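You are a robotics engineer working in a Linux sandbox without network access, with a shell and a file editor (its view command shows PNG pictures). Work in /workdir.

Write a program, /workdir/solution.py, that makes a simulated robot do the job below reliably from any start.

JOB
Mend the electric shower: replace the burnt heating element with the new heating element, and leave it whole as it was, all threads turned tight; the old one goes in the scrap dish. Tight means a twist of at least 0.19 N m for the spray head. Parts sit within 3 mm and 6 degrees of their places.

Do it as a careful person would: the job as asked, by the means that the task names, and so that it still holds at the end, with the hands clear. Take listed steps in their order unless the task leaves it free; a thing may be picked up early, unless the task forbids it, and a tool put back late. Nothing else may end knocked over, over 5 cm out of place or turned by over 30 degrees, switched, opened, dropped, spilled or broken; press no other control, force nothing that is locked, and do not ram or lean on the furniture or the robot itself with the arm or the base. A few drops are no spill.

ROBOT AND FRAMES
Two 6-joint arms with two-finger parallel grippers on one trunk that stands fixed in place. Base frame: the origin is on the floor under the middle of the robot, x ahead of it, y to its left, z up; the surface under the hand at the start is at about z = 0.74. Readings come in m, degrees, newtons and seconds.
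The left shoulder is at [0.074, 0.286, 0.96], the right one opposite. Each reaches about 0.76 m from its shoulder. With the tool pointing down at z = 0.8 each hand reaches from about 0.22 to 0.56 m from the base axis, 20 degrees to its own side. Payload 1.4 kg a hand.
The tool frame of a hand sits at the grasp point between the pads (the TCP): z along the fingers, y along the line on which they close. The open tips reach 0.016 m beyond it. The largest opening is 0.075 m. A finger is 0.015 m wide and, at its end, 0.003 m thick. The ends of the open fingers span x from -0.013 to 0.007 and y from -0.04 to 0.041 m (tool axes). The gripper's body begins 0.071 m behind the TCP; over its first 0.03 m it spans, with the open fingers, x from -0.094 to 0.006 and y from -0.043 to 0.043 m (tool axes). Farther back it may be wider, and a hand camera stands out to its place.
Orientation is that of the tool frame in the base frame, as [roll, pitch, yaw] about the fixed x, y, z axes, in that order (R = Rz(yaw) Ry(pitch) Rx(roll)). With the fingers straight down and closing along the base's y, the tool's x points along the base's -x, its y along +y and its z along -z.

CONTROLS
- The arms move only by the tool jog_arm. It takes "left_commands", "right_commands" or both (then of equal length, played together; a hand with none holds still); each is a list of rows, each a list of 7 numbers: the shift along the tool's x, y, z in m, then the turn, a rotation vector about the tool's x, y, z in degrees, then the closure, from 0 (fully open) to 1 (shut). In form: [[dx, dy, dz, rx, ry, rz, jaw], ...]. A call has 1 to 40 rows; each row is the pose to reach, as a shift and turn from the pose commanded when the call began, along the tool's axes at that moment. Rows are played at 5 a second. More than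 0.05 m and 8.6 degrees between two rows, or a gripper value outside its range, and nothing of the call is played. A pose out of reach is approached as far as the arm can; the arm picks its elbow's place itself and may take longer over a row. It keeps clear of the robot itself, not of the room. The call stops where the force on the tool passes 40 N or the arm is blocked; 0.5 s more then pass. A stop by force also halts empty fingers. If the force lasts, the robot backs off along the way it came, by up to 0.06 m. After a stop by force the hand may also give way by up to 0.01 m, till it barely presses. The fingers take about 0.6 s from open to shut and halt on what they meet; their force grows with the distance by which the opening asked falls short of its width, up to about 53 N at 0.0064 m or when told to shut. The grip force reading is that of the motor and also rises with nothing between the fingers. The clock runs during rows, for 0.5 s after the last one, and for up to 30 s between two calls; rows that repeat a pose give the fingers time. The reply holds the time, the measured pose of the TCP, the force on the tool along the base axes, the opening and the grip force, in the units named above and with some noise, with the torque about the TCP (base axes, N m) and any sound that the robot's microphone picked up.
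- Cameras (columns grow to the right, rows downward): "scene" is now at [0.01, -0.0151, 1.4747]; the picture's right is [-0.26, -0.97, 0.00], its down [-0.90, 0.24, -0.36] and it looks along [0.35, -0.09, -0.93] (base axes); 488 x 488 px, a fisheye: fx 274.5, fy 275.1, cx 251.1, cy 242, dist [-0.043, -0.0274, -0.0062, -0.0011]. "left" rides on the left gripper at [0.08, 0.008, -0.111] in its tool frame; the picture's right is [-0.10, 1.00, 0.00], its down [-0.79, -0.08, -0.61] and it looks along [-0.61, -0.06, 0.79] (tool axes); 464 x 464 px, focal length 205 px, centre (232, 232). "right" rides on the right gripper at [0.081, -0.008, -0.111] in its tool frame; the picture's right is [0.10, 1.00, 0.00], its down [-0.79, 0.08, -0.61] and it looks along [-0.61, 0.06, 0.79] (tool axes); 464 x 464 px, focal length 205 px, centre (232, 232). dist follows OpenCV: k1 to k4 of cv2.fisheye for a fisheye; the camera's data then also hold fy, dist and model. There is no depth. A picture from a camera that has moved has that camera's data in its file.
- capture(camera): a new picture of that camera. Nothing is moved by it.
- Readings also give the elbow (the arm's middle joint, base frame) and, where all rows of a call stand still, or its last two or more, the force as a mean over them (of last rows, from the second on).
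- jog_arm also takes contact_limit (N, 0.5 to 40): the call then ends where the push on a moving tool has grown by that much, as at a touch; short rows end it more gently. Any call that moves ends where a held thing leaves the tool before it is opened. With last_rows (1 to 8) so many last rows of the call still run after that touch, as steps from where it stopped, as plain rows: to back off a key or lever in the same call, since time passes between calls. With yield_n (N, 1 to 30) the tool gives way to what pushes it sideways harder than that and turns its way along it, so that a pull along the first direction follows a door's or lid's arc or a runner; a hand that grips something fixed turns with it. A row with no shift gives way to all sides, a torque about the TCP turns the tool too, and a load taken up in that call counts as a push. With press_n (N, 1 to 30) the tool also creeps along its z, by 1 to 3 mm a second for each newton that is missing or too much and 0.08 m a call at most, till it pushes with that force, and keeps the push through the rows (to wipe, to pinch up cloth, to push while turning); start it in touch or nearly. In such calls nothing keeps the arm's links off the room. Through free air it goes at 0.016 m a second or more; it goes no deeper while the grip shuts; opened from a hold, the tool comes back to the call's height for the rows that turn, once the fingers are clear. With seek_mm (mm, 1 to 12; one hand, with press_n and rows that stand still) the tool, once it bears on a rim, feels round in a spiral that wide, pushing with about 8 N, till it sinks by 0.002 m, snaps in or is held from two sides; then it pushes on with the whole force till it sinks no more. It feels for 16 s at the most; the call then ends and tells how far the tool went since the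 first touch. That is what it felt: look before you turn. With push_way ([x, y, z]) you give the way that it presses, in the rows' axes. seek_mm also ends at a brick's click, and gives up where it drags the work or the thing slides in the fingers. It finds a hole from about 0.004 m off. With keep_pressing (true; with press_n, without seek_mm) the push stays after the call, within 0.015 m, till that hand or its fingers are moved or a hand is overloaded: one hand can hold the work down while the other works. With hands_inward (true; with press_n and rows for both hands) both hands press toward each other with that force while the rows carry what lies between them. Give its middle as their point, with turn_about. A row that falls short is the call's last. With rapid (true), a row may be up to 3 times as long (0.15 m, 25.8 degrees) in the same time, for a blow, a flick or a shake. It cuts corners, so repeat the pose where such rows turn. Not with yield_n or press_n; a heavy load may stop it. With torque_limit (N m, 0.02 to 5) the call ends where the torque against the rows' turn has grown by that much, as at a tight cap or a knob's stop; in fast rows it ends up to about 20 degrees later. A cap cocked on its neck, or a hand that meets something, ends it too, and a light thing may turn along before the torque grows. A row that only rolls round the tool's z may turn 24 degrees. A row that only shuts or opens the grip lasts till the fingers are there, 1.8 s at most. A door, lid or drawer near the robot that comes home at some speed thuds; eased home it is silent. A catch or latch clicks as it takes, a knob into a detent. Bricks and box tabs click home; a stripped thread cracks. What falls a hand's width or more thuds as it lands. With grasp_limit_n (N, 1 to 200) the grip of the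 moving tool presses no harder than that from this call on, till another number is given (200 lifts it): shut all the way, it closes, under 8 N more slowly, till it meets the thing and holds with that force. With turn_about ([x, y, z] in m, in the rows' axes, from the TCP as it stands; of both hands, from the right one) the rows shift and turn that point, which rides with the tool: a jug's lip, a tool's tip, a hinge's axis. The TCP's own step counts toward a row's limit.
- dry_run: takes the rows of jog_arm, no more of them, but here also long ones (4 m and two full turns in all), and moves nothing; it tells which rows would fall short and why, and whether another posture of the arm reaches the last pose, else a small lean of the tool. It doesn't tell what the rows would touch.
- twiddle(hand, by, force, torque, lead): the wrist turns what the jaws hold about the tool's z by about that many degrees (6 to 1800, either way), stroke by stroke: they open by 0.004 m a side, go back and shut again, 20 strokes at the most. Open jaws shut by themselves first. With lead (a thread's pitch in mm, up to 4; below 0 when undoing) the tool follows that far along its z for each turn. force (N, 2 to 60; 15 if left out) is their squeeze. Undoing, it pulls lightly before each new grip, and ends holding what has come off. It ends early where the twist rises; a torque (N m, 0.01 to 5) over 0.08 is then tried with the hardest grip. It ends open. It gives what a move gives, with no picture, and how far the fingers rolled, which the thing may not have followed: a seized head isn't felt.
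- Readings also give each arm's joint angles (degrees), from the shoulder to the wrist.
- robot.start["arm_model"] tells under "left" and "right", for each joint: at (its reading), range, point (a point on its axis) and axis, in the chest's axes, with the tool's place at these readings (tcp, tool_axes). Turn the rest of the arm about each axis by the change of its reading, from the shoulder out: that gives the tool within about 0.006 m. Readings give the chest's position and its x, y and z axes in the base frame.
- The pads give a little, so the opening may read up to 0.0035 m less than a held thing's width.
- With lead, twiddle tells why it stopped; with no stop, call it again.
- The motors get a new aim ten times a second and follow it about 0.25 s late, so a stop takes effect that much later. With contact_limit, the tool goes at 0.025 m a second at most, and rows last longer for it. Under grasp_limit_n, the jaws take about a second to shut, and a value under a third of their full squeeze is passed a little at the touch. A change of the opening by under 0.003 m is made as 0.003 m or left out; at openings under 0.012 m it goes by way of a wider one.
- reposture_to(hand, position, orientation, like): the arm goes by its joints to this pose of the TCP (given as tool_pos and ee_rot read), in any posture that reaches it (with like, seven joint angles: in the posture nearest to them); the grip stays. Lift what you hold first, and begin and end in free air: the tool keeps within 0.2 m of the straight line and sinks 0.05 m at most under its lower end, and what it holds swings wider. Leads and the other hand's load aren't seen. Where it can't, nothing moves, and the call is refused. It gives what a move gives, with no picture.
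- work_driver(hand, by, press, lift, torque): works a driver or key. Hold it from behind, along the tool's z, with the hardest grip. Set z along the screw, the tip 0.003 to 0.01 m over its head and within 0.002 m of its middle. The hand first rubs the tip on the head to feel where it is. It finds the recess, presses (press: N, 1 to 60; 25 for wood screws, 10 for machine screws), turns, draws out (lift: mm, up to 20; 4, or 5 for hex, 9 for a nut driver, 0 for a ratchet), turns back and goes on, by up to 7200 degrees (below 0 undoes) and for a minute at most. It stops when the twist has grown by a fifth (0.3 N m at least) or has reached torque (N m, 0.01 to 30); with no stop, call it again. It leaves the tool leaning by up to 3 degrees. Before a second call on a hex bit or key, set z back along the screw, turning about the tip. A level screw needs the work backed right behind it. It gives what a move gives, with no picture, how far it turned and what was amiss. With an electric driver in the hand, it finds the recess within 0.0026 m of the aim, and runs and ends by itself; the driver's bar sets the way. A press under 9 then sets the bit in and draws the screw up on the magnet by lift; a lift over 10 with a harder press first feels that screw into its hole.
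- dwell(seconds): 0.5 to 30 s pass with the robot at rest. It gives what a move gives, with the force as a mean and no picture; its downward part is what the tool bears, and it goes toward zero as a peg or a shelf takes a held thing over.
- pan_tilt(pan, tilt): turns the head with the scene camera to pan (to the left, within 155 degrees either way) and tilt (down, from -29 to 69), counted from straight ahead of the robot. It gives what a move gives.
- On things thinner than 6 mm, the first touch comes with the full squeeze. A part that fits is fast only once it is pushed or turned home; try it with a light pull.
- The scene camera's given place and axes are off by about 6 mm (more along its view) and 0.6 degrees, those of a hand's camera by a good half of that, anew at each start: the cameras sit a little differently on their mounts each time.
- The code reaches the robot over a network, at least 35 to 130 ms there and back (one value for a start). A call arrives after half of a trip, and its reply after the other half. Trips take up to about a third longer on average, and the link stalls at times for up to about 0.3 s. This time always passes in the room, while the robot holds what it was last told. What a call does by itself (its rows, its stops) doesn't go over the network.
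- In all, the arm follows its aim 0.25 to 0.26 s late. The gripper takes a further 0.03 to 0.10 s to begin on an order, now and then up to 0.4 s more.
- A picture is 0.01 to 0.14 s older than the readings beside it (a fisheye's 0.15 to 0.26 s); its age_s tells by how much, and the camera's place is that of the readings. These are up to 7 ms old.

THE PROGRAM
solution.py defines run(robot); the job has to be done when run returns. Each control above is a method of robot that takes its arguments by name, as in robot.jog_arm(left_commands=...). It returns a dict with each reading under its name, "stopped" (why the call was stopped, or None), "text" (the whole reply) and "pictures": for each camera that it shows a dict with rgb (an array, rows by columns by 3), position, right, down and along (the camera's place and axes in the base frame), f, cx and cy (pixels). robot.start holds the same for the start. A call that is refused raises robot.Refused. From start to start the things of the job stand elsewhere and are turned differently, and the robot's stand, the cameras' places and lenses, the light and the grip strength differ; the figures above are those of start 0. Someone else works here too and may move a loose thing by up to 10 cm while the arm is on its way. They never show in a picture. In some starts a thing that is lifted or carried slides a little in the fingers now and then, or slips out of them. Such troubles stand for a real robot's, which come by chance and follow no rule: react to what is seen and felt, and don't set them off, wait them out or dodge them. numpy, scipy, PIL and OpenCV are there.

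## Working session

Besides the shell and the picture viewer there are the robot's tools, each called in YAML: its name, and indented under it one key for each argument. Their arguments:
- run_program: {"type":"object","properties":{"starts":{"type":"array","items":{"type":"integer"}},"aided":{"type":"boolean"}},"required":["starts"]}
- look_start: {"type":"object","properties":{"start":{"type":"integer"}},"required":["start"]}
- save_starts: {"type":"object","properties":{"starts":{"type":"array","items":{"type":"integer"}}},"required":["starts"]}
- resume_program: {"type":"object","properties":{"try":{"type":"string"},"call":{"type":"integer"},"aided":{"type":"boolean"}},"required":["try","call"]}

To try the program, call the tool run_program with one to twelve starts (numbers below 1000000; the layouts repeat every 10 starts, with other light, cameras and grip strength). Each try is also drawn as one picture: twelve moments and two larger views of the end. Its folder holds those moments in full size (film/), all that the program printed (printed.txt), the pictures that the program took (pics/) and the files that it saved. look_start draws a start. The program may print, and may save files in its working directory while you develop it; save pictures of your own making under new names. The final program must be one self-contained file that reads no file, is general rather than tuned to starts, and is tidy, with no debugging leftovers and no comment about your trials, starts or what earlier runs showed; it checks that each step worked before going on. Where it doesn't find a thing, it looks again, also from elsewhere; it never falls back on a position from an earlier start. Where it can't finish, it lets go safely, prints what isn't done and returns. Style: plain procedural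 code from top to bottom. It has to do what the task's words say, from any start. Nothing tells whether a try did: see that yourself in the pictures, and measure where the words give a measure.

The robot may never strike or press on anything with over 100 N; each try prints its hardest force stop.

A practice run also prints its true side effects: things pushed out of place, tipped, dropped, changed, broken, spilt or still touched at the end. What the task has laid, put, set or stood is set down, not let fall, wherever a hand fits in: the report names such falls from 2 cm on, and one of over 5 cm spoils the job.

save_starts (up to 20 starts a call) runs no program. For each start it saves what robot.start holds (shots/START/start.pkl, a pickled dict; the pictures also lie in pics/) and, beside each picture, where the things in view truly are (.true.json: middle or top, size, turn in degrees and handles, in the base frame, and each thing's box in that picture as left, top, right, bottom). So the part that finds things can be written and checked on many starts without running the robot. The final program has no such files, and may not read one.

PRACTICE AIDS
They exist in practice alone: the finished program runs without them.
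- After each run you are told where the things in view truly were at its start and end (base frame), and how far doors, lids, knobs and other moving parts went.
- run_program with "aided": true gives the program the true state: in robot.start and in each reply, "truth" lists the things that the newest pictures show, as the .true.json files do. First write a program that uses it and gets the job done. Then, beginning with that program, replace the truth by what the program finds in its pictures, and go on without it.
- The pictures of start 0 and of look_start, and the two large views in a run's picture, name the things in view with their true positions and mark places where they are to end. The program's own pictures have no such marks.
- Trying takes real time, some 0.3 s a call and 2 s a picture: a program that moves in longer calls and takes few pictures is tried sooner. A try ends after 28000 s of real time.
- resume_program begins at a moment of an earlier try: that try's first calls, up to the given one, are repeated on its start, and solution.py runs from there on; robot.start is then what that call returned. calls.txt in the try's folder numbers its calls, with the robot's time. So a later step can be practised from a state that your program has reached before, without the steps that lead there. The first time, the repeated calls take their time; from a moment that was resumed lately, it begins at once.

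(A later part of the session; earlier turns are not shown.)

```bash
cd /workdir && cat src/b_vision.py
```

```text
# ---------------------------------------------------------------- drawings of the things

# Colours are logarithms against the table: brightness, red over blue, green over the two.
MIX = np.array([[1 / 3, 1 / 3, 1 / 3], [1, 0, -1], [-0.5, 1, -0.5]], np.float32)
WOOD, WHITE, WALL, SHADE = (0, 0, 0), (0.44, -0.25, 0), (0.08, -0.22, 0), (-0.18, -0.22, 0)
GREY, SLATE, BLUE, NAVY = (0, -0.3, 0), (-0.6, -0.3, 0), (-0.08, -1.03, 0), (-0.5, -0.6, 0)
ORANGE, RUST, COIL = (-0.15, 0.78, -0.12), (-0.7, 1.0, -0.12), (-0.45, 0, 0)
BLACK, BRASS, ROOM = (-1.2, -0.15, 0), (-0.1, 0.9, 0.3), (np.nan, -0.22, 0)  # the room may be light or dark


def lathe(start, *steps, at=np.eye(4), outlined=True):
    """Solid of revolution from a start (radius, height) by steps (radius, height, colour)."""
    profile = np.array([start] + [step[:2] for step in steps], float) / 1000
    profile[:, 1] += 1e-6 * np.arange(len(profile))
    return dict(profile=profile, colours=np.array([step[2] for step in steps], float), at=at, outlined=outlined)


def placed(shape, T):
    return [dict(solid, at=T @ solid['at']) for solid in shape]


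def element_shape(top, side, coil):
    return [lathe((0, 7), (12.2, 7, side), (12.2, 14, side), (11.5, 14, side), (11.5, 35.6, coil),
                  (12.2, 35.6, side), (12.2, 49, side), (0, 49, top))]


PIN_PLACES = [pose((x, 0, 0)) for x in (-0.006, 0.006)]
PIPE_HEIGHT, PIPE_WIDTH = 0.0276, 0.026
PIPE = lathe((13, 54), (13, 102.5, WALL), (14.4, 102.5, WALL), (14.4, 114.6, WALL), (8, 114.6, SHADE), (0, 114.6, BLACK),
             at=pose(UP * PIPE_HEIGHT) @ turn('y', 90))
BODY = [lathe((46, 0), (53.6, 13.4, WOOD), (56, 44, WALL), (53.3, 44, WALL), (53.3, 60, WALL), (49.5, 60, WHITE),
              (49.5, 24.8, SHADE), (19.5, 24.8, SHADE), (19.5, 31.1, SLATE), (17.1, 31.1, WALL), (17.1, 24.8, SLATE),
              (0, 24.8, SLATE)),
        PIPE, lathe((10.5, 25), (10.5, 32.8, BRASS), (0, 32.8, BRASS), outlined=False)]
BODY += [lathe((2.3, 33), (0, 33, BLACK), at=at) for at in PIN_PLACES]

# seat: height of the part's foot in the shower; entry: how much higher it rests when it misses the seat;
# grip: height on the part where the pads hold it; width: its width there; lean: that of the fingers on it;
# lies: slant and height of its middle for each way in which it may lie on the table.
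HEAD = dict(name='spray head', radius=0.058, height=0.072, colour=WHITE,
            seat=0.046, entry=0.014, grip=0.0625, width=0.058, lean=0,
            lies=[(35, 0.062), (60, 0.068), (90, 0.058), (136, 0.046), (180, 0.036)],
            shape=[lathe((0, 42), (53, 42, SHADE), (54, 0, SHADE), (58, 0, WALL), (58.1, 17, WALL), (54.9, 46.8, WALL),
                         (29.1, 52.8, WHITE), (29.1, 70, SHADE), (0, 72, WHITE))])
BAFFLE = dict(name='baffle plate', radius=0.040, height=0.025, colour=GREY,
              seat=0.075, entry=0.005, grip=0.020, width=0.022, lean=10, lies=[],
              shape=[lathe((0, 6), (40, 6, SLATE), (40, 9, GREY), (10.9, 9.4, GREY), (10.9, 25, SLATE), (0, 25, GREY))])
CHAMBER = dict(name='heating chamber', radius=0.025, height=0.056, colour=BLUE,
               seat=0.025, entry=0.0043, grip=0.042, width=0.049, lean=10, lies=[(90, 0.025)],
               shape=[lathe((0, 0), (24, 0, NAVY), (24, 53, NAVY), (25, 53, NAVY), (25, 56, NAVY), (0, 56, BLUE))])
BURNT = dict(name='burnt element', radius=0.0122, height=0.049, colour=BLACK,
             seat=0.026, entry=0.0055, grip=0.0425, width=0.0245, lean=10, lies=[(90, 0.0122)],
             shape=element_shape(BLACK, BLACK, BLACK))
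NEW = dict(BURNT, name='new element', colour=ORANGE, shape=element_shape(ORANGE, RUST, COIL))


def shower_shape():
    """The shower with the parts that are in it now."""
    return BODY + [solid for part in JOB['fitted']
                   for solid in placed(part['shape'], pose(UP * (part['seat'] + JOB['loose'] * (part is HEAD))))]


def finger_lines(side, width):
    """Outer edge, tip and inner edge of one finger as the hand's camera sees them, in the tool frame."""
    outer = [(5.7, 3.3, 13), (5.8, 6.9, -9), (5.8, 14.4, -28), (5.9, 22, -46)]
    lines = outer, [(3.7, 0.8, 18.3), (3.7, 1.6, 18.3)], [(-34.2, 0, -25), (-10.6, 0, 10)]
    return [(np.array(line) / 1000 + (0, width / 2, 0)) * (1, side, 1) for line in lines]


# ---------------------------------------------------------------- pictures

SIZE = 464
PIXELS = np.stack(np.meshgrid(np.arange(SIZE), np.arange(SIZE)), axis=-1).astype(float)


def project(cam, points):
    X = (points - cam['at'][:3, 3]) @ cam['at'][:3, :3]
    return X[..., :2] / np.maximum(X[..., 2:], 1e-3) * cam['f'] + cam['centre']


def rays(cam, pixels):
    ahead = np.ones(pixels.shape[:-1] + (1,))
    return unit(np.concatenate([(pixels - cam['centre']) / cam['f'], ahead], axis=-1) @ cam['at'][:3, :3].T)


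def at_height(cam, pixels, z):
    eye, ways = cam['at'][:3, 3], rays(cam, pixels)
    return eye + ways * (z - eye[2]) / np.minimum(ways[..., 2:], -1e-3)


def sample(image, pixels):
    flat = pixels.reshape(-1, 2).astype(np.float32)
    grid = np.vstack([flat, np.zeros((-len(flat) % 1024, 2), np.float32)]).reshape(-1, 1024, 2)
    values = cv2.remap(image, grid, None, cv2.INTER_LINEAR, borderMode=cv2.BORDER_REPLICATE)
    return values.reshape((-1,) + image.shape[2:])[:len(flat)].reshape(pixels.shape[:-1] + image.shape[2:])


def camera(name, at=None):
    picture = JOB['robot'].capture(camera=name)['pictures'][name]
    if at is None:
        axes = np.array([picture['right'], picture['down'], picture['along']]).T
        at = pose(picture['position'], Rotation.from_matrix(axes).as_matrix())
    return dict(at=at, any_light=False, f=picture['f'], centre=np.array([picture['cx'], picture['cy']]) - 0.5, data=picture,
                image=cv2.GaussianBlur(picture['rgb'].astype(np.float32), (0, 0), 0.6) + 12,
                hidden=np.zeros((SIZE, SIZE), np.uint8))


def look(hand):
    """Picture of a hand's camera, with the fingers of both hands marked as hiding things."""
    cam = camera(hand, tool(hand) @ ARMS[hand]['mount'])
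    for owner, arm in ARMS.items():
        for side in (1, -1) if owner == hand or arm['part'] is None else ():
            y = arm['width'] / 2
            root = np.array([(x, y + out, -0.07) for x in (0.006, -0.045) for out in (0, 0.025)]) * (1, side, 1)
            outer, tip, inner = finger_lines(side, arm['width'])
            for corners in ((outer[:2], tip, inner), (outer[1:], inner[:1], root)):
                points = apply(tool(owner), np.vstack(corners))
                if apply(inverse(cam['at']), points)[:, 2].min() > 0.01:
                    cv2.fillConvexPoly(cam['hidden'], cv2.convexHull(project(cam, points).round().astype(np.int32)), 1)
    cam['hidden'][int(project(cam, apply(tool(hand), (-0.094, 0, -0.071)))[1]):] = 1
    cam['hidden'] = cv2.dilate(cam['hidden'], np.ones((3, 3)))
    return cam


def overview():
    """Scene picture redrawn as if its camera looked straight down."""
    fisheye = camera('scene')
    data, (cx, cy) = fisheye['data'], fisheye['centre']
    cam = dict(fisheye, at=pose(fisheye['at'][:3, 3]) @ turn('xz', (180, -90)), f=320.0, centre=np.array([232.0, 420.0]))
    ways = rays(cam, PIXELS) @ fisheye['at'][:3, :3]
    lens = np.array([[data['f'], 0, cx], [0, data['fy'], cy], [0, 0, 1]])
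    distortion = np.array(data['dist'], float)
    pixels = cv2.fisheye.projectPoints(ways.reshape(-1, 1, 3), np.zeros(3), np.zeros(3), lens, distortion)[0]
    cam['image'] = sample(fisheye['image'], pixels.reshape(SIZE, SIZE, 2))
    return with_colours(cam)


def with_colours(cam):
    ground, colours = at_height(cam, PIXELS, TABLE_Z), np.log(cam['image']) @ MIX.T
    table = (np.abs(ground[..., 0] - 0.45) < 0.28) & (np.abs(ground[..., 1] + 0.04) < 0.56) & (cam['hidden'] == 0)
    return dict(cam, table=table, colours=colours - np.median(colours[table], axis=0))


# ---------------------------------------------------------------- fitting outlines

def cast(shape, eye, ways):
    """Distance and colour of what each ray from the eye meets first."""
    depth = np.full(len(ways), np.inf)
    colour = np.where(ways[:, 2:] < (TABLE_Z - eye[2]) / np.hypot(0.55, TABLE_Z - eye[2]), WOOD, ROOM)
    for solid in shape:
        start, v = apply(inverse(solid['at']), eye), ways @ solid['at'][:3, :3]
        (r0, z0), (r1, z1) = solid['profile'][:-1].T[:, :, None], solid['profile'][1:].T[:, :, None]
        slope, ahead = (r1 - r0) / (z1 - z0), -(v @ start)
        o = start + ahead[:, None] * v
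        radius, growth = r0 + slope * (o[:, 2] - z0), slope * v[:, 2]
        a = v[:, 0] ** 2 + v[:, 1] ** 2 - growth ** 2
        b = o[:, 0] * v[:, 0] + o[:, 1] * v[:, 1] - radius * growth
        c = o[:, 0] ** 2 + o[:, 1] ** 2 - radius ** 2
        with np.errstate(invalid='ignore', divide='ignore'):
            for sign in (-1, 1):
                t = (-b + sign * np.sqrt(b * b - a * c)) / a
                z = o[:, 2] + t * v[:, 2]
                t = np.where(((z - z0) * (z - z1) <= 0) & (t + ahead > 0), t + ahead, np.inf)
                nearer = t.min(axis=0) < depth
                depth[nearer], colour[nearer] = t.min(axis=0)[nearer], solid['colours'][t.argmin(axis=0)[nearer]]
    return depth, colour


def contour(solid, eye, spacing=0.003):
    """Points and directions along a solid's rims and along its sides as seen from the eye."""
    e, profile, points, ways = apply(inverse(solid['at']), eye), solid['profile'], [], []
    for r, z in profile[profile[:, 0] > 0]:
        a = np.linspace(0, 2 * np.pi, int(2 * np.pi * np.sqrt(r * 0.05) / spacing) + 1, endpoint=False)
        points.append(np.c_[r * np.cos(a), r * np.sin(a), z + 0 * a])
        ways.append(np.c_[-np.sin(a), np.cos(a), 0 * a])
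    for (r0, z0), (r1, z1) in zip(profile, profile[1:]):
        cosine = (r0 + (r1 - r0) / (z1 - z0) * (e[2] - z0)) / (np.hypot(e[0], e[1]) + 1e-9)
        if abs(z1 - z0) > 0.001 and abs(cosine) < 0.99:
            count = int(np.hypot(r1 - r0, z1 - z0) / (0.5 * spacing)) + 1
            for a in np.arctan2(e[1], e[0]) + np.arccos(cosine) * np.array([1, -1]):
                foot, top = (np.array([r * np.cos(a), r * np.sin(a), z]) for r, z in ((r0, z0), (r1, z1)))
                points.append(np.linspace(foot, top, 2 * count + 1)[1::2])
                ways.append(np.tile(top - foot, (count, 1)))
    return apply(solid['at'], np.vstack(points)), np.vstack(ways) @ solid['at'][:3, :3].T


def across(cam, points, ways):
    pixels = project(cam, points)
    return pixels, unit(project(cam, points + 1e-4 * unit(ways)) - pixels)[:, ::-1] * (-1, 1)


def outline(cam, shape, behind=(), all_of_it=False):
    """Visible outline of a shape: points, pixels, normals and the colour step to expect across it."""
    eye, scene = cam['at'][:3, 3], list(shape) + list(behind)
    points, ways = (np.vstack(x) for x in zip(*(contour(solid, eye) for solid in shape if solid['outlined'])))
    pixels, normals = across(cam, points, ways)
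    beside = [rays(cam, pixels + side * normals) for side in (-0.7, 0.7)]
    depth, colour = cast(scene, eye, np.vstack(beside + [unit(points - eye)]))
    before, after, _ = np.split(colour, 3)
    steps = np.nan_to_num(after - before, nan=0.3 * cam['any_light'])
    seen = (np.linalg.norm(steps, axis=1) > 0.1) & ((pixels > 3) & (pixels < SIZE - 4)).all(axis=1)
    seen &= np.split(depth, 3)[2] > np.linalg.norm(points - eye, axis=1) - 0.002
    if not all_of_it:
        seen &= sample(cam['hidden'], pixels) == 0
    return points[seen], pixels[seen], normals[seen], unit(steps)[seen]


def agreement(cam, match):
    """Where the light may come from any side, an edge counts whichever of its sides is the brighter."""
    return np.abs(match) if cam['any_light'] else match


def find_edges(cam, edges, reach, faint):
    """How far from each outline pixel the picture has the expected step, how surely, and how that moves with the point."""
    points, pixels, normals, steps = edges
    s = np.arange(-np.ceil(2.2 * reach) - 1.5, np.ceil(2.2 * reach) + 1.6, 0.5)
    line, along = pixels[:, None] + s[:, None] * normals[:, None], (normals[:, ::-1] * (1, -1))[:, None]
    values = sample(cam['image'], np.stack([line - along, line, line + along])).mean(axis=0)
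    change = (values[:, 2:] - values[:, :-2]) / values.mean(axis=1, keepdims=True) @ MIX.T
    match = agreement(cam, (change * steps[:, None]).sum(axis=2))
    a, b, c = match[:, :-2], match[:, 1:-1], match[:, 2:]
    offsets = s[2:-2] + np.clip(0.25 * (a - c) / np.minimum(a - 2 * b + c, -1e-9), -0.5, 0.5)
    peaks = (b > a) & (b >= c) & (b > 0)
    weights = peaks * b ** 2 / (b ** 2 + faint ** 2) * np.exp(-0.5 * (offsets / reach) ** 2)
    best = np.arange(len(pixels)), weights.argmax(axis=1)
    X = apply(inverse(cam['at']), points)
    slopes = np.c_[normals, -(normals * X[:, :2]).sum(axis=1) / X[:, 2]] * cam['f'] / X[:, 2:]
    return offsets[best], weights[best], slopes @ cam['at'][:3, :3].T


def align(views, guess, spread, reaches=(4, 3, 3, 2, 2, 1.5, 1, 1), faint=0.04):
    """Pose at which the edges that views(pose) expects lie on those of the pictures, and the share of them found.

    spread tells how far the guess may be off: along x, y, z in mm, then about x, y, z in degrees.
    """
    T, prior = guess, 1 / np.r_[np.array(spread[:3]) / 1000, np.radians(spread[3:])] ** 2
    for reach in reaches:
        pairs = views(T)
        points = np.vstack([edges[0] for _, edges in pairs])
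        if len(points) < 15:
            return T, 0.0
        offsets, weights, slopes = (np.concatenate(x) for x in zip(*(find_edges(*pair, reach, faint) for pair in pairs)))
        J, change = np.c_[slopes, np.cross(points - T[:3, 3], slopes)], np.zeros(6)
        for _ in range(4):
            w = weights / (reach ** 2 + ((offsets - J @ change) / 0.6) ** 2)
            change = np.linalg.solve(J.T * w @ J + np.diag(prior), J.T @ (w * offsets) + prior * gap(T, guess))
        T = nudged(T, change)
    return T, float(weights.mean())


def fit(cam, shape, guess, spread, behind=(), **how):
    return align(lambda T: [(cam, outline(cam, placed(shape, T), behind))], guess, spread, **how)


def search(cam, shape, guesses, spread, behind=(), window=20, scales=(1.0,)):
    """Slide the outline over the picture around each guess and fit it at the best places."""
    if 'gradient' not in cam:
        small = cv2.pyrDown(np.log(cam['image']) @ MIX.T)
        gradient = np.dstack([cv2.Sobel(small, cv2.CV_32F, 1, 0), cv2.Sobel(small, cv2.CV_32F, 0, 1)]) / 8
        gradient /= np.sqrt((gradient ** 2).sum(axis=2, keepdims=True) + 0.05 ** 2)
        cam['gradient'] = np.pad(gradient * (1 - cam['hidden'][::2, ::2, None]), ((60, 60), (60, 60), (0, 0)))
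    eye, found = cam['at'][:3, 3], []
    for guess in guesses:
        for scale in scales:
            place = eye + (guess[:3, 3] - eye) * scale
            _, pixels, normals, steps = outline(cam, placed(shape, pose(place, guess[:3, :3])), behind, all_of_it=True)
            votes = np.zeros((2 * window + 1,) * 2, np.float32)
            edges = np.c_[steps * normals[:, :1], steps * normals[:, 1:]].astype(np.float32)
            for (u, v), edge in zip(np.round(pixels / 2).astype(int) + 60, edges):
                votes += agreement(cam, cam['gradient'][v - window:v + window + 1, u - window:u + window + 1] @ edge)
            peaks = np.argwhere(votes == cv2.dilate(votes, np.ones((5, 5))))
            for v, u in peaks[np.argsort(-votes[tuple(peaks.T)])[:3]]:
                way = rays(cam, project(cam, place) + 2 * (np.array([u, v]) - window))
                weighted = way / np.square(spread[:3])
                moved = eye + way * (weighted @ (place - eye)) / (weighted @ way)
                found.append((votes[v, u] / (len(pixels) + 20), pose(moved, guess[:3, :3])))
    found.sort(key=lambda entry: -entry[0])
    starts = guesses[:1] + [T for _, T in found[:4 + len(guesses) // 3]]
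    return max((fit(cam, shape, T, spread, behind) for T in starts), key=lambda result: result[1])


# ---------------------------------------------------------------- calibration

def calibrate_camera(hand):
    """Find how the camera sits on its mount from where it sees the hand's own fingers."""
    shots = []
    for opening in (0.025, OPEN):
        jaws(hand, opening)
        shots.append((camera(hand, MOUNT[hand]), ARMS[hand]['width']))

    def finger_edges(cam, width, T):
        points, ways = [], []
        for side in (1, -1):
            for line, count in zip(finger_lines(side, width), (14, 4, 25)):
                for a, b in zip(line, line[1:]):
                    points.append(np.linspace(a, b, 2 * count + 1)[1::2])
                    ways.append(np.tile((a - b) * side, (count, 1)))
        points = apply(T, np.vstack(points))
        return (points, *across(cam, points, np.vstack(ways)), np.tile([1.0, 0, 0], (len(points), 1)))

    T, share = align(lambda T: [(cam, finger_edges(cam, width, T)) for cam, width in shots], np.eye(4),
                     (3, 3, 3, 0.25, 0.25, 0.25), reaches=(10, 10, 8, 6, 4, 3, 2, 1.5, 1, 1), faint=0.15)
    require(share > 0.4, f'the {hand} camera does not see its fingers clearly')
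    ARMS[hand]['mount'] = inverse(T) @ MOUNT[hand]


def calibrate_joints(hand, views, shower, doubt):
    """Joint offsets under which all views (joint angles, shower in the tool frame) show one upright shower."""
    yaw, noise = bearing(shower[:3, 0]), np.r_[[0.0015] * 3, np.radians([0.5, 0.5, 1.0])]

    def standing(x):
        return upright(np.r_[shower[:2, 3] + x[6:8], TABLE_Z], yaw + x[8])

    def misses(x):
        seen = [gap(standing(x), forward(hand, angles + x[:6])[0] @ relative) / noise for angles, relative in views]
        return np.concatenate(seen + [x[:6] / np.radians(3), x[6:8] / doubt, x[8:] / (500 * doubt)])

    x = least_squares(misses, np.zeros(9), x_scale=[0.05] * 6 + [0.01, 0.01, 3]).x
    arm = ARMS[hand]
    arm['offset'] = x[:6]
    arm['aim'] = forward(hand, solve(hand, arm['sent'], arm['angles'])[0] + arm['offset'])[0]
    return standing(x)
```

```bash
cd /workdir && cat src/c_find.py
```

```text
# ---------------------------------------------------------------- finding things

FOUND = 0.45                             # share of an outline that has to be found in the picture
STILL_THERE = 0.40                       # the same for a thing that is where it was expected
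ANYWHERE = (30, 30, 20, 5, 5, 10)        # doubts about a pose, in mm and degrees
ON_TABLE = (20, 20, 5, 1, 1, 10)
SHOWER_DOUBT = (15, 15, 4, 3, 3, 8)
ASKEW = (15, 15, 6, 12, 12, 10)
IN_FINGERS = (3, 3, 2, 3, 3, 0.1)


def red_area(cam):
    colours = cv2.GaussianBlur(cam['colours'], (0, 0), 1.5)
    return cv2.morphologyEx(((colours[..., 2] < -0.17) & (colours[..., 1] > 0.15)).astype(np.uint8),
                            cv2.MORPH_OPEN, np.ones((11, 11))) > 0


def spots_like(cam, part, z, count=3):
    """Places in the overview that have the part's colour and size, the likeliest first."""
    alike = np.exp(-(((cam['colours'] - part['colour']) / (0.5, 0.1 + 0.5 * abs(part['colour'][1]), 0.2)) ** 2).sum(axis=2))
    alike *= cv2.dilate(red_area(cam).astype(np.uint8), np.ones((9, 9))) == 0
    blur = 0.6 * part['radius'] * cam['f'] / (cam['at'][2, 3] - z)
    score = (cv2.GaussianBlur(alike, (0, 0), blur) - cv2.GaussianBlur(alike, (0, 0), 2.5 * blur)) * cam['table']
    peaks = np.argwhere((score == cv2.dilate(score, np.ones((25, 25)))) & (score > 0.04))
    peaks = peaks[np.argsort(-score[tuple(peaks.T)])[:count]]
    return [at_height(cam, PIXELS[v, u], z) for v, u in peaks]


def survey(*hands):
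    """Move hands out of the way and note from above what stands on the table."""
    rest(*hands)
    cam = overview()
    warm = cv2.morphologyEx((cam['colours'][..., 1] > 0.13).astype(np.uint8), cv2.MORPH_OPEN, np.ones((2, 2))) > 0
    JOB['clutter'] = at_height(cam, PIXELS[warm & cam['table']], TABLE_Z + 0.01)[:, :2]
    see_dish(cam)
    return cam


def look_across(hand):
    """Picture of the whole table from a hand's camera, for what is not to be seen from above."""
    x, y, z = REST[hand]
    travel(hand, within_reach(hand, pointing((x + 0.12, 0.2 * y, z), 0)), z)
    cam = with_colours(look(hand))
    rest(hand)
    return cam


def spot_shower(cam):
    """Pose of the shower in a picture of the table, or None: first its round body, then the way its pipe points."""
    shape, eye = [solid for solid in shower_shape() if solid is not PIPE], cam['at'][:3, 3]
    spots = [(spot, 8) for spot in spots_like(cam, HEAD, TABLE_Z + 0.07) if HEAD in JOB['fitted']]
    spots += [(JOB['shower'][:3, 3], 30)] if 'shower' in JOB else []
    fits = [search(cam, shape, [upright(np.r_[spot[:2], TABLE_Z])], (20, 20, 3, 0.3, 0.3, 0.1), window=window)
            for spot, window in spots]
    T, share = max(fits, key=lambda result: result[1], default=(None, 0))
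    if share < 0.3:
        return None

    def paleness(yaw):
        points = apply(upright(T[:3, 3], yaw), [(x, y, 0.03) for x in (0.07, 0.085, 0.1, 0.11) for y in (-0.01, 0, 0.01)])
        hidden = np.isfinite(cast(placed(shape, T), eye, unit(points - eye))[0])
        return np.where(hidden, 0.08, np.minimum(0.2, -sample(cam['colours'], project(cam, points))[:, 1])).mean()

    return upright(T[:3, 3], max(range(0, 360, 3), key=paleness))


def seek_shower():
    """Look for the shower from above and, failing that, from either side."""
    T = spot_shower(survey('left', 'right'))
    for hand in ('right', 'left'):
        if T is None:
            T = spot_shower(look_across(hand))
    require(T is not None, 'the shower is not to be seen')
    JOB.update(shower=T, lost=False)


def see_shower(hand, cam=None):
    """Measure the shower's pose anew with a hand's camera; where the fit is poor, search more widely from there."""
    cam, shape = cam or look(hand), shower_shape()
    behind = [solid for owner, arm in ARMS.items() if arm['part'] and arm['part'] not in JOB['fitted']
              for solid in placed(arm['part']['shape'], tool(owner) @ arm['held'])]
    T, share = search(cam, shape, [JOB['shower'] @ turn('z', yaw) for yaw in (0, -6, 6)], SHOWER_DOUBT, behind, window=14)
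    if share < 0.6:
        guesses = [upright(np.r_[T[:2, 3], JOB['shower'][2, 3]], bearing(T[:3, 0]) + yaw) for yaw in (0, -10, 10)]
        wider = search(cam, shape, guesses, (20, 20, 10, 3, 3, 8), behind, window=24, scales=(0.9, 1.0, 1.1))
        T, share = max((T, share), wider, key=lambda result: result[1])
    JOB['lost'] = share < (STILL_THERE if length(gap(JOB['shower'], T)[:3]) < 0.015 else FOUND)
    require(not JOB['lost'], f'the {hand} hand does not see the shower where it was')
    JOB['shower'] = T
    return T


def see_held(hand, part, cam=None, behind=()):
    """Check that the part is still between the fingers and measure how it sits there.

    It may have swung about the pads. Poses in which it would be seen end on are left out, as they fit too easily.
    """
    arm, cam = ARMS[hand], cam or look(hand)
    require(still_grips(hand), f'the {part["name"]} has slipped out of the fingers')
    T, share = search(cam, part['shape'], [tool(hand) @ arm['held']], IN_FINGERS, behind, window=6)
    if share < 0.6:
        sight = unit(tool(hand)[:3, 3] - cam['at'][:3, 3])
        swung = [tool(hand) @ pose(PAD) @ turn('y', angle) @ pose(-PAD) @ arm['held'] for angle in range(-60, 61, 12)]
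        other, more = search(cam, part['shape'], [way for way in swung if abs(way[:3, 2] @ sight) < 0.92],
                             (5, 5, 5, 6, 6, 3), behind, window=10)
        T, share = (other, more) if more > share + 0.12 else (T, share)
    require(share > STILL_THERE, f'the {part["name"]} is not to be seen between the fingers')
    arm['held'] = inverse(tool(hand)) @ T
    return T


def free_spot(near, radius, suits, avoid=()):
    """The place closest to a wanted one that has room around it and suits the arms."""
    grid = np.array([(x, y) for x in np.arange(-0.3, 0.3, 0.01) for y in np.arange(-0.3, 0.3, 0.01)]) + near[:2]
    grid = grid[(grid[:, 0] > 0.17 + radius) & (grid[:, 0] < 0.62) & (np.abs(grid[:, 1]) < 0.46)]
    room = np.full(len(grid), 1.0)
    for centre, size in [(point, 0) for point in JOB['clutter'][::3]] + list(avoid):
        room = np.minimum(room, np.linalg.norm(grid - centre[:2], axis=1) - size)
    cost = np.linalg.norm(grid - near[:2], axis=1) + 20 * np.maximum(0, radius - room)
    for spot in grid[np.argsort(cost)[:600]]:
        if suits(np.r_[spot, TABLE_Z]):
            return np.r_[spot, TABLE_Z]
    raise RuntimeError('there is no free place within reach')


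def looks_like(cam, part, T, behind):
    """Whether the picture has the part's colours, shaded or lit, where the part would show."""
    eye, spread = cam['at'][:3, 3], np.linspace(-0.7, 0.7, 5) * part['radius']
    points = apply(T, [(x, y, z) for x in spread for y in spread for z in np.linspace(0.3, 0.9, 4) * part['height']])
    depth, shaded = cast(placed(part['shape'], T), eye, unit(points - eye))
    shown = depth < cast(behind, eye, unit(points - eye))[0]
    seen = sample(with_colours(cam)['colours'], project(cam, points))
    alike = np.any([(np.abs(seen - colour) < (0.45, 0.5, 0.2)).all(axis=1) for colour in (shaded, part['colour'])], axis=0)
    return (alike & shown).sum() > 0.4 * shown.sum()


def ends_mixed_up(cam, T):
    """Whether the chamber is truly the other way round than in this pose: its open end has a dark middle."""
    eye, ring = apply(inverse(T), cam['at'][:3, 3]), np.array([turn('z', yaw)[:3, 0] for yaw in range(0, 360, 15)])
    end = UP * CHAMBER['height'] * (eye[2] > CHAMBER['height'] / 2)
    middle, rim = (np.median(sample(cam['image'][..., 2], project(cam, apply(T, end + radius * ring))))
                   for radius in (0.008, 0.0222))
    say('   ends', middle, rim, unit(eye - end)[2])
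    return unit(eye - end)[2] * (1 if end[2] else -1) > 0.3 and (rim > 1.25 * middle) == (end[2] > 0)


def middle_of(part, T):
    return apply(T, UP * part['height'] / 2)


def on_shower(part, T):
    return length(middle_of(part, T)[:2] - JOB['shower'][:2, 3]) < 0.06 and middle_of(part, T)[2] > TABLE_Z + 0.03


def can_roll(part):
    return part['radius'] < part['height'] / 2


def see_loose(cam, part, guesses, window=12):
    """Pose of a loose part near one of the guesses, or None; further searches start from the best result so far."""
    def improved(found, others, scales):
        again = search(cam, part['shape'], [found[0]] + others, doubt, behind, window=8, scales=scales)
        return max(found, again, key=lambda result: result[1])

    propped = on_shower(part, guesses[0]) or (part is HEAD and tilt(guesses[-1]) > 5)
    doubt, behind = (ASKEW, placed(shower_shape(), JOB['shower'])) if propped else (ON_TABLE, [])
    found = search(cam, part['shape'], guesses, doubt, behind, window=window)
    shift = (middle_of(part, found[0]) - middle_of(part, guesses[0])) * (1, 1, 0)
    found = improved(found, [pose(shift) @ T for T in guesses], (1.0, 0.92, 1.08))
    T, share = improved(found, [], (0.94, 1.06))
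    near = length(middle_of(part, T) - middle_of(part, guesses[0])) < 0.08
    return T if near and share > (0.6 if part is BURNT else FOUND) and looks_like(cam, part, T, behind) else None


def slanting(part, middle, slant, yaw):
    return pose(middle) @ turn('yz', (slant, yaw)) @ pose(-UP * part['height'] / 2)


def flipped(part):
    return pose(UP * part['height']) @ turn('y', 180)


def ways_to_rest(part, place):
    """Poses in which a part may stand or lie with its middle over a place."""
    place = np.r_[place[:2], TABLE_Z]
    lying = [slanting(part, place + UP * height, slant, yaw)
             for slant, height in part['lies'] for yaw in range(0, 360, 20 if slant < 180 else 360)]
    return [upright(place + UP * (0.007 if part is NEW else 0))] + lying


def ways_to_lean(part):
    """Poses in which a part that has fallen onto the shower may have come to rest there."""
    middle = apply(JOB['shower'], UP * (part['seat'] + part['height'] / 2))
    slides = ((25, 10, 0), (55, 15, 0), (85, 0, 10)) if can_roll(part) else ((18, 12, 0), (35, 28, 3), (50, 30, 12))
    leaning = [slanting(part, apply(upright(middle, yaw), (out / 1000, 0, -down / 1000)), slant, yaw)
               for slant, out, down in slides for yaw in range(0, 360, 30)]
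    return [slanting(part, middle + UP * part['entry'], 0, 0)] + leaning


def nearer_hand(place):
    return 'left' if place[1] > 0.03 else 'right'


def look_down_at(hand, spot, height=0.135):
    """Bring a hand's camera over a place on the table and take a picture."""
    rest(OTHER[hand])
    jaws(hand, OPEN)
    stands = [within_reach(hand, pointing(np.r_[spot[:2], TABLE_Z + height], facing(hand, spot) + swing, lean))
              for swing, lean in ((0, 15), (0, -10), (40, 15), (-40, 15), (75, 15), (-75, 15))]
    travel(hand, next((T for T in stands if feasible(hand, raised(T, 0.03), T, margin=3)), stands[0]), HIGH)
    return look(hand)


def see_near(cam, part, spot):
    """Pose of a part that stands or lies near a place, or None; it is sought where the picture has its colour."""
    alike = [place for place in spots_like(with_colours(cam), part, TABLE_Z + 0.025) if length((place - spot)[:2]) < 0.1]
    poses = (see_loose(cam, part, ways_to_rest(part, place), window=22) for place in alike[:2] + [spot])
    return next((T for T in poses if T is not None), None)


def look_on_shower(part, hand):
    """Pose of a part that has fallen onto the shower, or None."""
    cam = look_down_at(hand, JOB['shower'][:3, 3], 0.16)
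    if part is not HEAD:
        T, share = search(cam, shower_shape(), [JOB['shower']], SHOWER_DOUBT, window=14)
        JOB['shower'] = T if share > FOUND else JOB['shower']
    return see_loose(cam, part, ways_to_lean(part), window=22)


def locate(part):
    """Pose of a loose part: each place that has its colour from above is looked at from close by."""
    spots = spots_like(survey('left', 'right'), part, TABLE_Z + 0.025, count=8)
    others = [(JOB['shower'], 0.06)] + [(T, 0.03) for T in JOB['places'].values()]
    spots = [spot for spot in spots if spot[0] < 0.68 and all(length(spot[:2] - T[:2, 3]) > size for T, size in others)]
    last = JOB['last seen'].get(part['name'])
    fell_there = last is not None and length(last[:2] - JOB['shower'][:2, 3]) < 0.06
    if last is not None:
        near_first = sorted(spots, key=lambda spot: length(spot[:2] - last[:2]) > 0.25)
        spots = near_first[:2] + [last] * (not fell_there) + near_first[2:3]
    looks = [lambda spot=spot: see_near(look_down_at(nearer_hand(spot), spot), part, spot) for spot in spots[:4]]
    looks.insert(0 if fell_there else len(looks), partial(look_on_shower, part, 'right'))
    for look_there in looks + [partial(look_on_shower, part, 'left')]:
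        T = look_there()
        if T is not None:
            return T
    raise RuntimeError(f'the {part["name"]} is not to be found')


def see_dish(cam):
    """Note the middle of the dish, where both its foot and its rim look red; tells whether all of it was seen."""
    grid = np.stack(np.meshgrid(np.arange(0.15, 0.75, 0.003), np.arange(-0.5, 0.55, 0.003), [TABLE_Z]), axis=-1)[:, :, 0]
    red = np.pad(red_area(cam)[1:-1, 1:-1], 1).astype(np.uint8)
    inside = sample(red, project(cam, grid + UP * 0.003)) & sample(red, project(cam, grid + UP * 0.022))
    count, labels, sizes, _ = cv2.connectedComponentsWithStats(inside)
    if count < 2 or sizes[1:, cv2.CC_STAT_AREA].max() < 400:
        return False
    middle, sides, _ = cv2.minAreaRect(grid[labels == 1 + sizes[1:, cv2.CC_STAT_AREA].argmax()][:, :2].astype(np.float32))
    JOB['dish'] = np.r_[middle, TABLE_Z + 0.004]
    say('   dish', JOB['dish'] * 1000, np.array(sides) * 1000)
    return min(sides) > 0.075 and max(sides) > 0.105
```

```bash
cd /workdir && cat src/e_job.py
```

```text
# ---------------------------------------------------------------- the shower as a whole

WORK_PLACE, WORK_YAW = np.array([0.385, -0.035, TABLE_Z]), 105


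def seat(part, above=0.0):
    return JOB['shower'] @ pose(UP * (part['seat'] + above))


def crosswise():
    """Heading of the right hand at which it stands across the pipe."""
    return bearing(JOB['shower'][:3, 0]) - 90


def prepare():
    JOB.update(fitted=[BURNT, CHAMBER, BAFFLE, HEAD], loose=0.0, lost=False, places={})
    JOB['last seen'] = {}
    play({hand: path(hand, pointing(REST[hand], 0)) for hand in OTHER})
    JOB['robot'].pan_tilt(pan=-5, tilt=55)
    for hand in OTHER:
        calibrate_camera(hand)


def learn_arm(hand, stands, doubt):
    """Look at the shower from several stands (turn, lean, distance, height) to learn the arm's joint offsets."""
    views, known = [], JOB['shower']
    for yaw, lean, back, height in stands:
        place = JOB['shower'][:3, 3]
        way = facing(hand, place)
        move(hand, within_reach(hand, pointing(apply(upright(place, way), (-back, 0, height)), way + yaw, lean), 6))
        T, share = search(look(hand), shower_shape(), [JOB['shower']], ANYWHERE,
                          window=24, scales=(0.88, 1.0, 1.12))
        JOB['lost'] = share < FOUND
        require(not JOB['lost'], f'the {hand} hand does not see the shower')
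        views.append((ARMS[hand]['angles'], inverse(tool(hand)) @ T))
        JOB['shower'] = calibrate_joints(hand, views, known, doubt)


def find_shower():
    seek_shower()
    learn_arm('right', [(0, 10, 0.10, 0.21), (-45, 0, 0.12, 0.19), (0, 40, 0.11, 0.16), (25, 35, 0.08, 0.19)], 0.01)


def carry_shower(goal):
    """Take the closed shower by its spray head and set it down at the goal."""
    def holds(start, lean):
        return [grasp(HEAD, T @ pose(UP * HEAD['seat']), bearing(T[:3, 0]) + yaw, lean) for T in (start, goal)]

    yaws = [facing('right', T[:3, 3]) - bearing(T[:3, 0]) for T in (JOB['shower'], goal)]
    yaw = yaws[0] + wrapped(yaws[1] - yaws[0]) / 2
    leans = [lean for lean in range(5, 45, 5)
             if reachable('right', *(raised(T, rise) for T in holds(JOB['shower'], lean) for rise in (0, 0.04)))]
    require(leans, 'the shower is out of reach')
    jaws('right', OPEN)
    travel('right', raised(holds(JOB['shower'], leans[0])[0], 0.035), HIGH)
    pipe_way = bearing(JOB['shower'][:3, 0])
    take, put = holds(see_shower('right'), leans[0])
    JOB.setdefault('home', upright(np.r_[JOB['shower'][:2, 3], TABLE_Z], pipe_way))
    move('right', settle('right', raised(take, 0.022), 0.002) @ take)
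    grip('right', HEAD['width'], HEAD['name'])
    move('right', raised(take, 0.025), raised(put, 0.025), step=0.015, swing=4)
    move('right', raised(put, 0.002), step=0.006)
    jaws('right', OPEN)
    move('right', raised(put, 0.04))
    JOB['shower'] = goal
    require(length(see_shower('right')[:2, 3] - goal[:2, 3]) < 0.02, 'the shower was not set down at its place')


def bring_closer():
    def suits(place):
        return reachable('right', pointing(place + UP * 0.175, facing('right', place)), margin=4)

    carry_shower(upright(free_spot(WORK_PLACE, 0.095, suits), WORK_YAW))


def learn_left_arm():
    move('right', pointing((0.30, -0.22, HIGH + 0.02), 10))
    learn_arm('left', [(0, 10, 0.13, 0.21), (-30, 15, 0.15, 0.19), (10, 40, 0.15, 0.14)], 0.001)


def watch_shower():
    """Bring the open left hand to a stand above the pipe from which its camera sees all of the shower."""
    jaws('left', OPEN)
    travel('left', JOB['shower'] @ pointing((0.135, 0, 0.125), 180, 42), HIGH - 0.04)


def hold_pipe(distance, depth):
    """Steady the shower: the left hand takes the pipe at a distance from the axis and so deep between the fingers."""
    watch_shower()
    goal = see_shower('left') @ pointing((distance, 0, PIPE_HEIGHT), 180, 50) @ pose((depth / 3, 0, depth))
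    jaws('left', 0.055)
    move('left', settle('left', raised(goal, 0.008 + depth / 3), 0.0015) @ goal)
    grip('left', PIPE_WIDTH, 'pipe')


# ---------------------------------------------------------------- taking it apart

PITCH, THREAD = 0.004, 0.008
TIGHT = 0.48                        # N m: well over the twist asked for, as the wrist's friction is in the reading
CLOCKWISE, ANTICLOCKWISE = -50, 40  # ends of the right hand's strokes, between which it clears the left hand


def grip_seated(part, deeper=0.0):
    """Close the right hand on a part that sits in the shower."""
    above = JOB['loose'] * (part is HEAD)
    jaws('right', opening_for(part['width']))
    travel('right', raised(grasp(part, seat(part, above), crosswise()), 0.04), HIGH - 0.02)
    see_shower('right')
    goal = grasp(part, seat(part, above), crosswise())
    move('right', settle('right', raised(goal, 0.008)) @ raised(goal, -deeper), step=0.01)
    close_on('right', part, seat(part, above), part['width'])


def stroke(last, lead=PITCH, push=0.0, swing=6.0, **options):
    """Turn the right hand round the spray head's axis, following its thread; returns why it stopped early."""
    def turned():
        return wrapped(heading_of(tool('right')) - crosswise())

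    def height(angle):
        return float(np.clip(loose + lead * (angle - first) / 360, 0, THREAD))

    first, loose = turned(), JOB['loose']
    angles = np.linspace(first, last, int(abs(last - first) / swing) + 2)[1:]
    goals = [grasp(HEAD, seat(HEAD, height(angle)), crosswise() + angle) for angle in angles]
    stopped = attempt({'right': path('right', *goals, push=UP * push, swing=swing + 1)}, **options)
    JOB['loose'] = height(turned())
    require(not stopped or 'torque' in stopped, f'a turn was stopped: {stopped}')
    return stopped


def grip_anew(angle):
    jaws('right', OPEN)
    stroke(angle, lead=0, swing=7.0)
    grip('right', HEAD['width'], HEAD['name'])


def unscrew_head():
    grip_seated(HEAD)
    for _ in range(16):
        run_out = JOB['loose'] > THREAD - 0.0004
        stroke(ANTICLOCKWISE, push=1)
        if run_out:
            before, aim = tool('right')[2, 3], ARMS['right']['aim']
            JOB['fitted'].remove(HEAD)
            move('right', grasp(HEAD, seat(HEAD, THREAD), crosswise() + ANTICLOCKWISE), raised(aim, 0.025), step=0.006)
            say('   rise', (tool('right')[2, 3] - before) * 1000)
            if tool('right')[2, 3] - before > 0.013:
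                return
            JOB['fitted'].append(HEAD)
            move('right', aim)
        grip_anew(CLOCKWISE)
    raise RuntimeError('the spray head does not come off')


def pull_out(part):
    """Pull harder and harder, the left hand pushing back, until the part pops out of its seat."""
    if part not in JOB['fitted']:
        return
    hold_pipe(0.070, 0.012)
    grip_seated(part, 0.012 if part is BURNT else 0.008)
    start, outward, JOB['heard'] = ARMS['right']['aim'], 0.3 * JOB['shower'][:3, 0], ''
    for force in range(8, 60, 4):
        before = dict(ARMS['left'])
        paths = {hand: path(hand, ARMS[hand]['aim'], push=force * way)
                 for hand, way in (('right', UP - outward), ('left', outward - 0.7 * UP))}
        if 'short' in JOB['robot'].dry_run(**rows('left', paths['left']))['text']:
            ARMS['left'] = before
            del paths['left']
        stopped = attempt(paths)
        out = 'pop' in JOB['heard'] or (tool('right')[2, 3] - start[2, 3] > 0.04 and not stopped)
        if out or stopped:
            break
    require(out, f'the {part["name"]} does not come out')
    JOB['fitted'].remove(part)
    above = raised(start, 0.072)
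    goals = {'right': (above, pose(-0.13 * JOB['shower'][:3, 0]) @ above), 'left': (raised(ARMS['left']['aim'], 0.008),)}
    ARMS['right'].update(aim=tool('right'), push=np.zeros(3))
    if attempt({hand: path(hand, *goals[hand]) for hand in OTHER}):
        play({hand: path(hand, *goals[hand]) for hand in OTHER})
    watch_shower()
    for hand in OTHER:
        renew_aim(hand)


def put_aside(part):
    """Stand a part that has come off on the table; if it has slipped from the fingers, it is fetched first."""
    park(fetch(part))


def take_off_head():
    if HEAD in JOB['fitted']:
        hold_pipe(0.084, 0)
        unscrew_head()
    put_aside(HEAD)


def take_off_baffle():
    """The plate only lies on the chamber, so where the fingers miss it, it counts as loose and is looked for."""
    if BAFFLE in JOB['fitted']:
        JOB['last seen'][BAFFLE['name']] = seat(BAFFLE)[:3, 3]
        try:
            grip_seated(BAFFLE)
        finally:
            JOB['fitted'].remove(BAFFLE)
    put_aside(BAFFLE)


def take_off_chamber():
    pull_out(CHAMBER)
    put_aside(CHAMBER)


def place_in_dish(hand):
    """The place next to the middle of the dish at which this hand can lay the element, or None."""
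    back = apply(turn('z', facing(hand, JOB['dish'])), (-0.005, 0, 0))
    return next((JOB['dish'] + back * k for k in range(4) if laid_at(hand, JOB['dish'] + back * k) is not None), None)


def look_into_dish(hand):
    """Bring the burnt element over the dish and see from there where exactly the dish stands."""
    for _ in range(3):
        dish, way = JOB['dish'], facing(hand, JOB['dish'])
        carry(hand, within_reach(hand, pointing(apply(upright(dish, way), (-0.03, 0, 0.115)), way, 40)) @ ARMS[hand]['held'])
        cam = look(hand)
        see_held(hand, BURNT, cam)
        if see_dish(with_colours(cam)) and length(JOB['dish'] - dish) < 0.03:
            return


def pass_across(hand):
    """Lay the burnt element on the other hand's side of the table and take it with that hand."""
    def suits(place):
        return nearer_hand(place) != hand and abs(place[1] - 0.03) > 0.03 and laid_at(hand, place) is not None

    avoid = [(place, 0.08) for place, _, _ in obstacles()] + [(JOB['dish'], 0.08)]
    lay(hand, laid_at(hand, free_spot(MEETING, 0.06, suits, avoid)))
    pick_up(BURNT)


def scrap():
    """Lay the burnt element in the dish; if that is too far for the hand that has it, the other one takes over."""
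    if holder_of(BURNT) is None:
        pick_up(BURNT)
    hand = holder_of(BURNT)
    survey(OTHER[hand])
    if 'dish' not in JOB:
        see_dish(look_across(OTHER[hand]))
    require('dish' in JOB, 'the dish is not to be seen')
    if place_in_dish(hand) is not None:
        look_into_dish(hand)
    if place_in_dish(hand) is None:
        pass_across(hand)
        hand = holder_of(BURNT)
        look_into_dish(hand)
    require(place_in_dish(hand) is not None, 'the dish is out of reach')
    see_dish(with_colours(lay(hand, laid_at(hand, place_in_dish(hand)))))
    off = middle_of(BURNT, JOB['places'][BURNT['name']]) - JOB['dish']
    say('   off', off * 1000)
    require(length(off[:2]) < 0.055, 'the burnt element is not in the dish')
    rest(hand)


# ---------------------------------------------------------------- putting it together

def see_both(hand):
    """Pose of the held part as against its seat, and the line of sight to it."""
    part, cam = ARMS[hand]['part'], look(hand)
    behind = placed(shower_shape(), see_shower(hand, cam))
    T = inverse(seat(part)) @ see_held(hand, part, cam, behind)
    return T, unit(T[:3, 3] - apply(inverse(seat(part)), cam['at'][:3, 3]))


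def spin_for(hand):
    """Turn about its own axis at which the held part is put in; the element's pins go in only two ways."""
    part = ARMS[hand]['part']
    yaw = wrapped(facing(hand, JOB['shower'][:3, 3]) - heading_of(seat(part) @ inverse(ARMS[hand]['held'])))
    return turn('z', 180 * round(yaw / 180) if part is NEW else yaw * (abs(yaw) > 40))


def set_in(hand):
    """Lower the held part with a light push, aiming anew after each touch, until it sinks into its seat."""
    part, spin = ARMS[hand]['part'], spin_for(hand)
    entry, rim, JOB['heard'] = part['entry'], 0.0, ''
    carry(hand, seat(part, top_of_shower() + 0.015 - part['seat']) @ spin)
    see_both(hand)
    move(hand, seat(part, entry + 0.012) @ spin @ inverse(ARMS[hand]['held']), step=0.015)
    see_both(hand)
    goal = seat(part, entry) @ spin @ inverse(ARMS[hand]['held'])
    goal = settle(hand, raised(goal, 0.006), 0.0007) @ goal
    for touch in range(16):
        move(hand, raised(goal, 0.011), raised(goal, 0.002), step=0.005)
        move(hand, raised(goal, -0.006), push=-3 * UP, step=0.004)
        T, sight = see_both(hand)
        rim = max(rim, tool(hand)[2, 3])
        say('   set_in', part['name'], touch, fmt(T @ inverse(spin)), 'below rim', round((rim - tool(hand)[2, 3]) * 1000, 1))
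        if T[2, 3] < entry - (0.001 if rim - tool(hand)[2, 3] > 0.0026 else 0.0035) or 'snap' in JOB['heard']:
            return
        miss = (T[:3, 3] + sight * (T[2, 3] - entry)) * (1, 1, 0)
        miss += 0.0002 * touch * (touch > 3) * apply(turn('z', 137 * touch), (1, 0, 0))
        change = np.r_[-0.7 * miss, 0.7 * gap(T, spin)[3:]]
        goal = seat(part, entry) @ nudged(np.eye(4), change) @ inverse(seat(part, entry)) @ goal
    raise RuntimeError(f'the {part["name"]} does not go into its seat')


def hook_on_head():
    """Put the spray head over the body: tilted, so that its edge hooks over the rim, then level.

    The head hides the shower from its own hand's camera, so the left one watches.
    """
    spin = spin_for('right')
    for aside, beyond in ((0, 0), (0.002, 0.002), (-0.002, 0.002), (0, -0.002), (0.003, 0), (-0.003, 0)):
        carry('right', JOB['shower'] @ pose((-0.16, 0, 0.08)) @ spin)
        watch_shower()
        behind = placed(shower_shape(), see_shower('left'))
        carry('right', seat(HEAD, 0.03) @ spin)
        hold = spin @ inverse(see_offered('left', 'right', look('left'), behind)) @ tool('right')

        def at(x, z, slant):
            return seat(HEAD, z) @ pose((x + beyond, aside, 0)) @ turn('y', slant) @ hold

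        aim_off = settle('right', at(0.006, 0.026, 6))
        move('right', aim_off @ at(0.006, 0.012, 6), push=-1.5 * UP, step=0.003)
        move('right', aim_off @ at(-0.006, 0.011, 6), aim_off @ at(-0.006, 0.005, -1), push=-1.5 * UP, step=0.002, swing=1)
        move('right', aim_off @ at(-0.001, 0.003, 0), push=-3 * UP, step=0.002)
        move('right', aim_off @ at(0, 0.006, 0))
        T = inverse(seat(HEAD)) @ see_offered('left', 'right', look('left'), behind)
        say('   hook', fmt(T @ inverse(spin)), 'tool', (inverse(seat(HEAD)) @ tool('right') @ inverse(hold))[:3, 3] * 1000)
        peek()
        if T[2, 3] < HEAD['entry'] - 0.001:
            JOB['loose'] = THREAD
            return
        lift('right', 0.03)
    raise RuntimeError('the spray head does not go over the body')


def push_home(hand):
    """Push the part harder and harder until it snaps in."""
    part = ARMS[hand]['part']
    for force in range(8, 48, 5):
        if 'snap' in JOB['heard']:
            break
        move(hand, ARMS[hand]['aim'], push=-force * UP)
    move(hand, raised(ARMS[hand]['aim'], 0.002))
    require('snap' in JOB['heard'], f'the {part["name"]} does not snap in')


def leave_seated(hand):
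    JOB['fitted'].append(ARMS[hand]['part'])
    let_go(hand)
    move(hand, raised(ARMS[hand]['aim'], 0.045))
    see_shower(hand)


def fit_part(part):
    """Put a loose part into its seat in the shower."""
    if part in JOB['fitted']:
        return
    hand = fetch(part)
    rest(OTHER[hand])
    if part is NEW:
        measure_pins(hand)
    if part is HEAD:
        hook_on_head()
    else:
        set_in(hand)
    if part in (NEW, CHAMBER):
        push_home(hand)
    leave_seated(hand)


def twist_tight():
    """Turn on in small steps until the spray head resists with the full twist; tells whether it does."""
    for angle in np.arange(wrapped(heading_of(tool('right')) - crosswise()) - 2, CLOCKWISE - 5, -2):
        stroke(angle, push=-2)
        if JOB['reply']['right_torque'][2] > TIGHT:
            return True
    return False


def screw_on_head():
    hold_pipe(0.084, 0)
    grip_seated(HEAD)
    for _ in range(14):
        stopped = stroke(CLOCKWISE, push=-2, swing=6 if JOB['loose'] > 0.0015 else 3, torque_limit=0.25)
        if (stopped or JOB['reply']['right_torque'][2] > 0.25) and twist_tight():
            break
        grip_anew(ANTICLOCKWISE)
    else:
        raise RuntimeError('the spray head does not get tight')
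    say('   loose', JOB['loose'] * 1000)
    require(JOB['loose'] < 0.002, 'the spray head has jammed on its thread')
    relax('right')
    let_go('right')
    lift('right', 0.04)
    renew_aim('right')
    watch_shower()


def put_back():
    """Return the shower to where it stood, or as near as there is room."""
    home = JOB['home']

    def suits(place):
        pipe = place[:2] + 0.1 * home[:2, 0]
        return np.linalg.norm(JOB['clutter'] - pipe, axis=1).min(initial=1) > 0.025

    survey('left', 'right')
    carry_shower(pose(free_spot(home[:3, 3], 0.07, suits), home[:3, :3]))


# ---------------------------------------------------------------- the job

STEPS = [('set up the cameras', prepare),
         ('find the shower', find_shower),
         ('bring the shower closer', bring_closer),
         ('learn the left arm', learn_left_arm),
         ('take off the spray head', take_off_head),
         ('take off the baffle plate', take_off_baffle),
         ('take off the heating chamber', take_off_chamber),
         ('pull out the burnt element', partial(pull_out, BURNT)),
         ('lay the burnt element in the dish', scrap),
         ('fit the new element', partial(fit_part, NEW)),
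         ('fit the heating chamber', partial(fit_part, CHAMBER)),
         ('fit the baffle plate', partial(fit_part, BAFFLE)),
         ('put on the spray head', partial(fit_part, HEAD)),
         ('screw the spray head tight', screw_on_head),
         ('put the shower back', put_back),
         ('take the hands away', partial(rest, 'left', 'right'))]


def get_clear():
    """After trouble: keep what is truly held, let go of the rest and lift the hands."""
    relax('left', 'right')
    for hand in ('right', 'left'):
        arm = ARMS[hand]
        part = arm['part']
        if part is not None and not still_grips(hand):
            JOB['last seen'][part['name']], arm['part'] = tool(hand)[:3, 3], None
        if arm['part'] is None or part in JOB['fitted']:
            arm['part'] = None
            jaws(hand, opening_for(arm['width']))
            if arm['aim'][2, 3] < HIGH - 0.03:
                move(hand, within_reach(hand, arm['aim'] @ pose((0, 0, -0.03))), step=0.015)
    for hand in ('right', 'left'):
        lift(hand, max(0, HIGH - 0.02 - ARMS[hand]['aim'][2, 3]))
        renew_aim(hand)


def give_up():
    """Put down what the hands still hold and take them away."""
    get_clear()
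    for hand, arm in ARMS.items():
        if arm['part'] is not None:
            now = arm['aim'] @ arm['held']

            def lowered(place):
                return pose(place - now[:3, 3] + UP * (now[2, 3] - lowest(arm['part'], now))) @ now

            def suits(place):
                return reachable(hand, lowered(place) @ inverse(arm['held']))

            set_down(hand, lowered(spot_for(hand, (0.35, 0.6 * REST[hand][1]), suits)), check=False)
    rest('left', 'right')


def succeeds(name, step, tries=4):
    """Do a step, and again after any trouble."""
    for again in range(tries):
        try:
            if again:
                get_clear()
            if again and JOB['lost']:
                seek_shower()
            step()
            return True
        except (RuntimeError, ValueError, JOB['robot'].Refused) as trouble:
            print(f'Trouble in the step "{name}": {trouble}')
            say('TROUBLE', name, trouble)
    return False


def run(robot):
    set_up(robot)
    not_done = []
    for number, (name, step) in enumerate(STEPS):
        if not succeeds(name, step):
            succeeds('let go', give_up, tries=2)
            not_done += [name] if step is scrap else [name for name, _ in STEPS[number:]]
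            if step is not scrap:
                break
    print('Not done: ' + ', '.join(not_done) if not_done else 'The shower is mended.')
```

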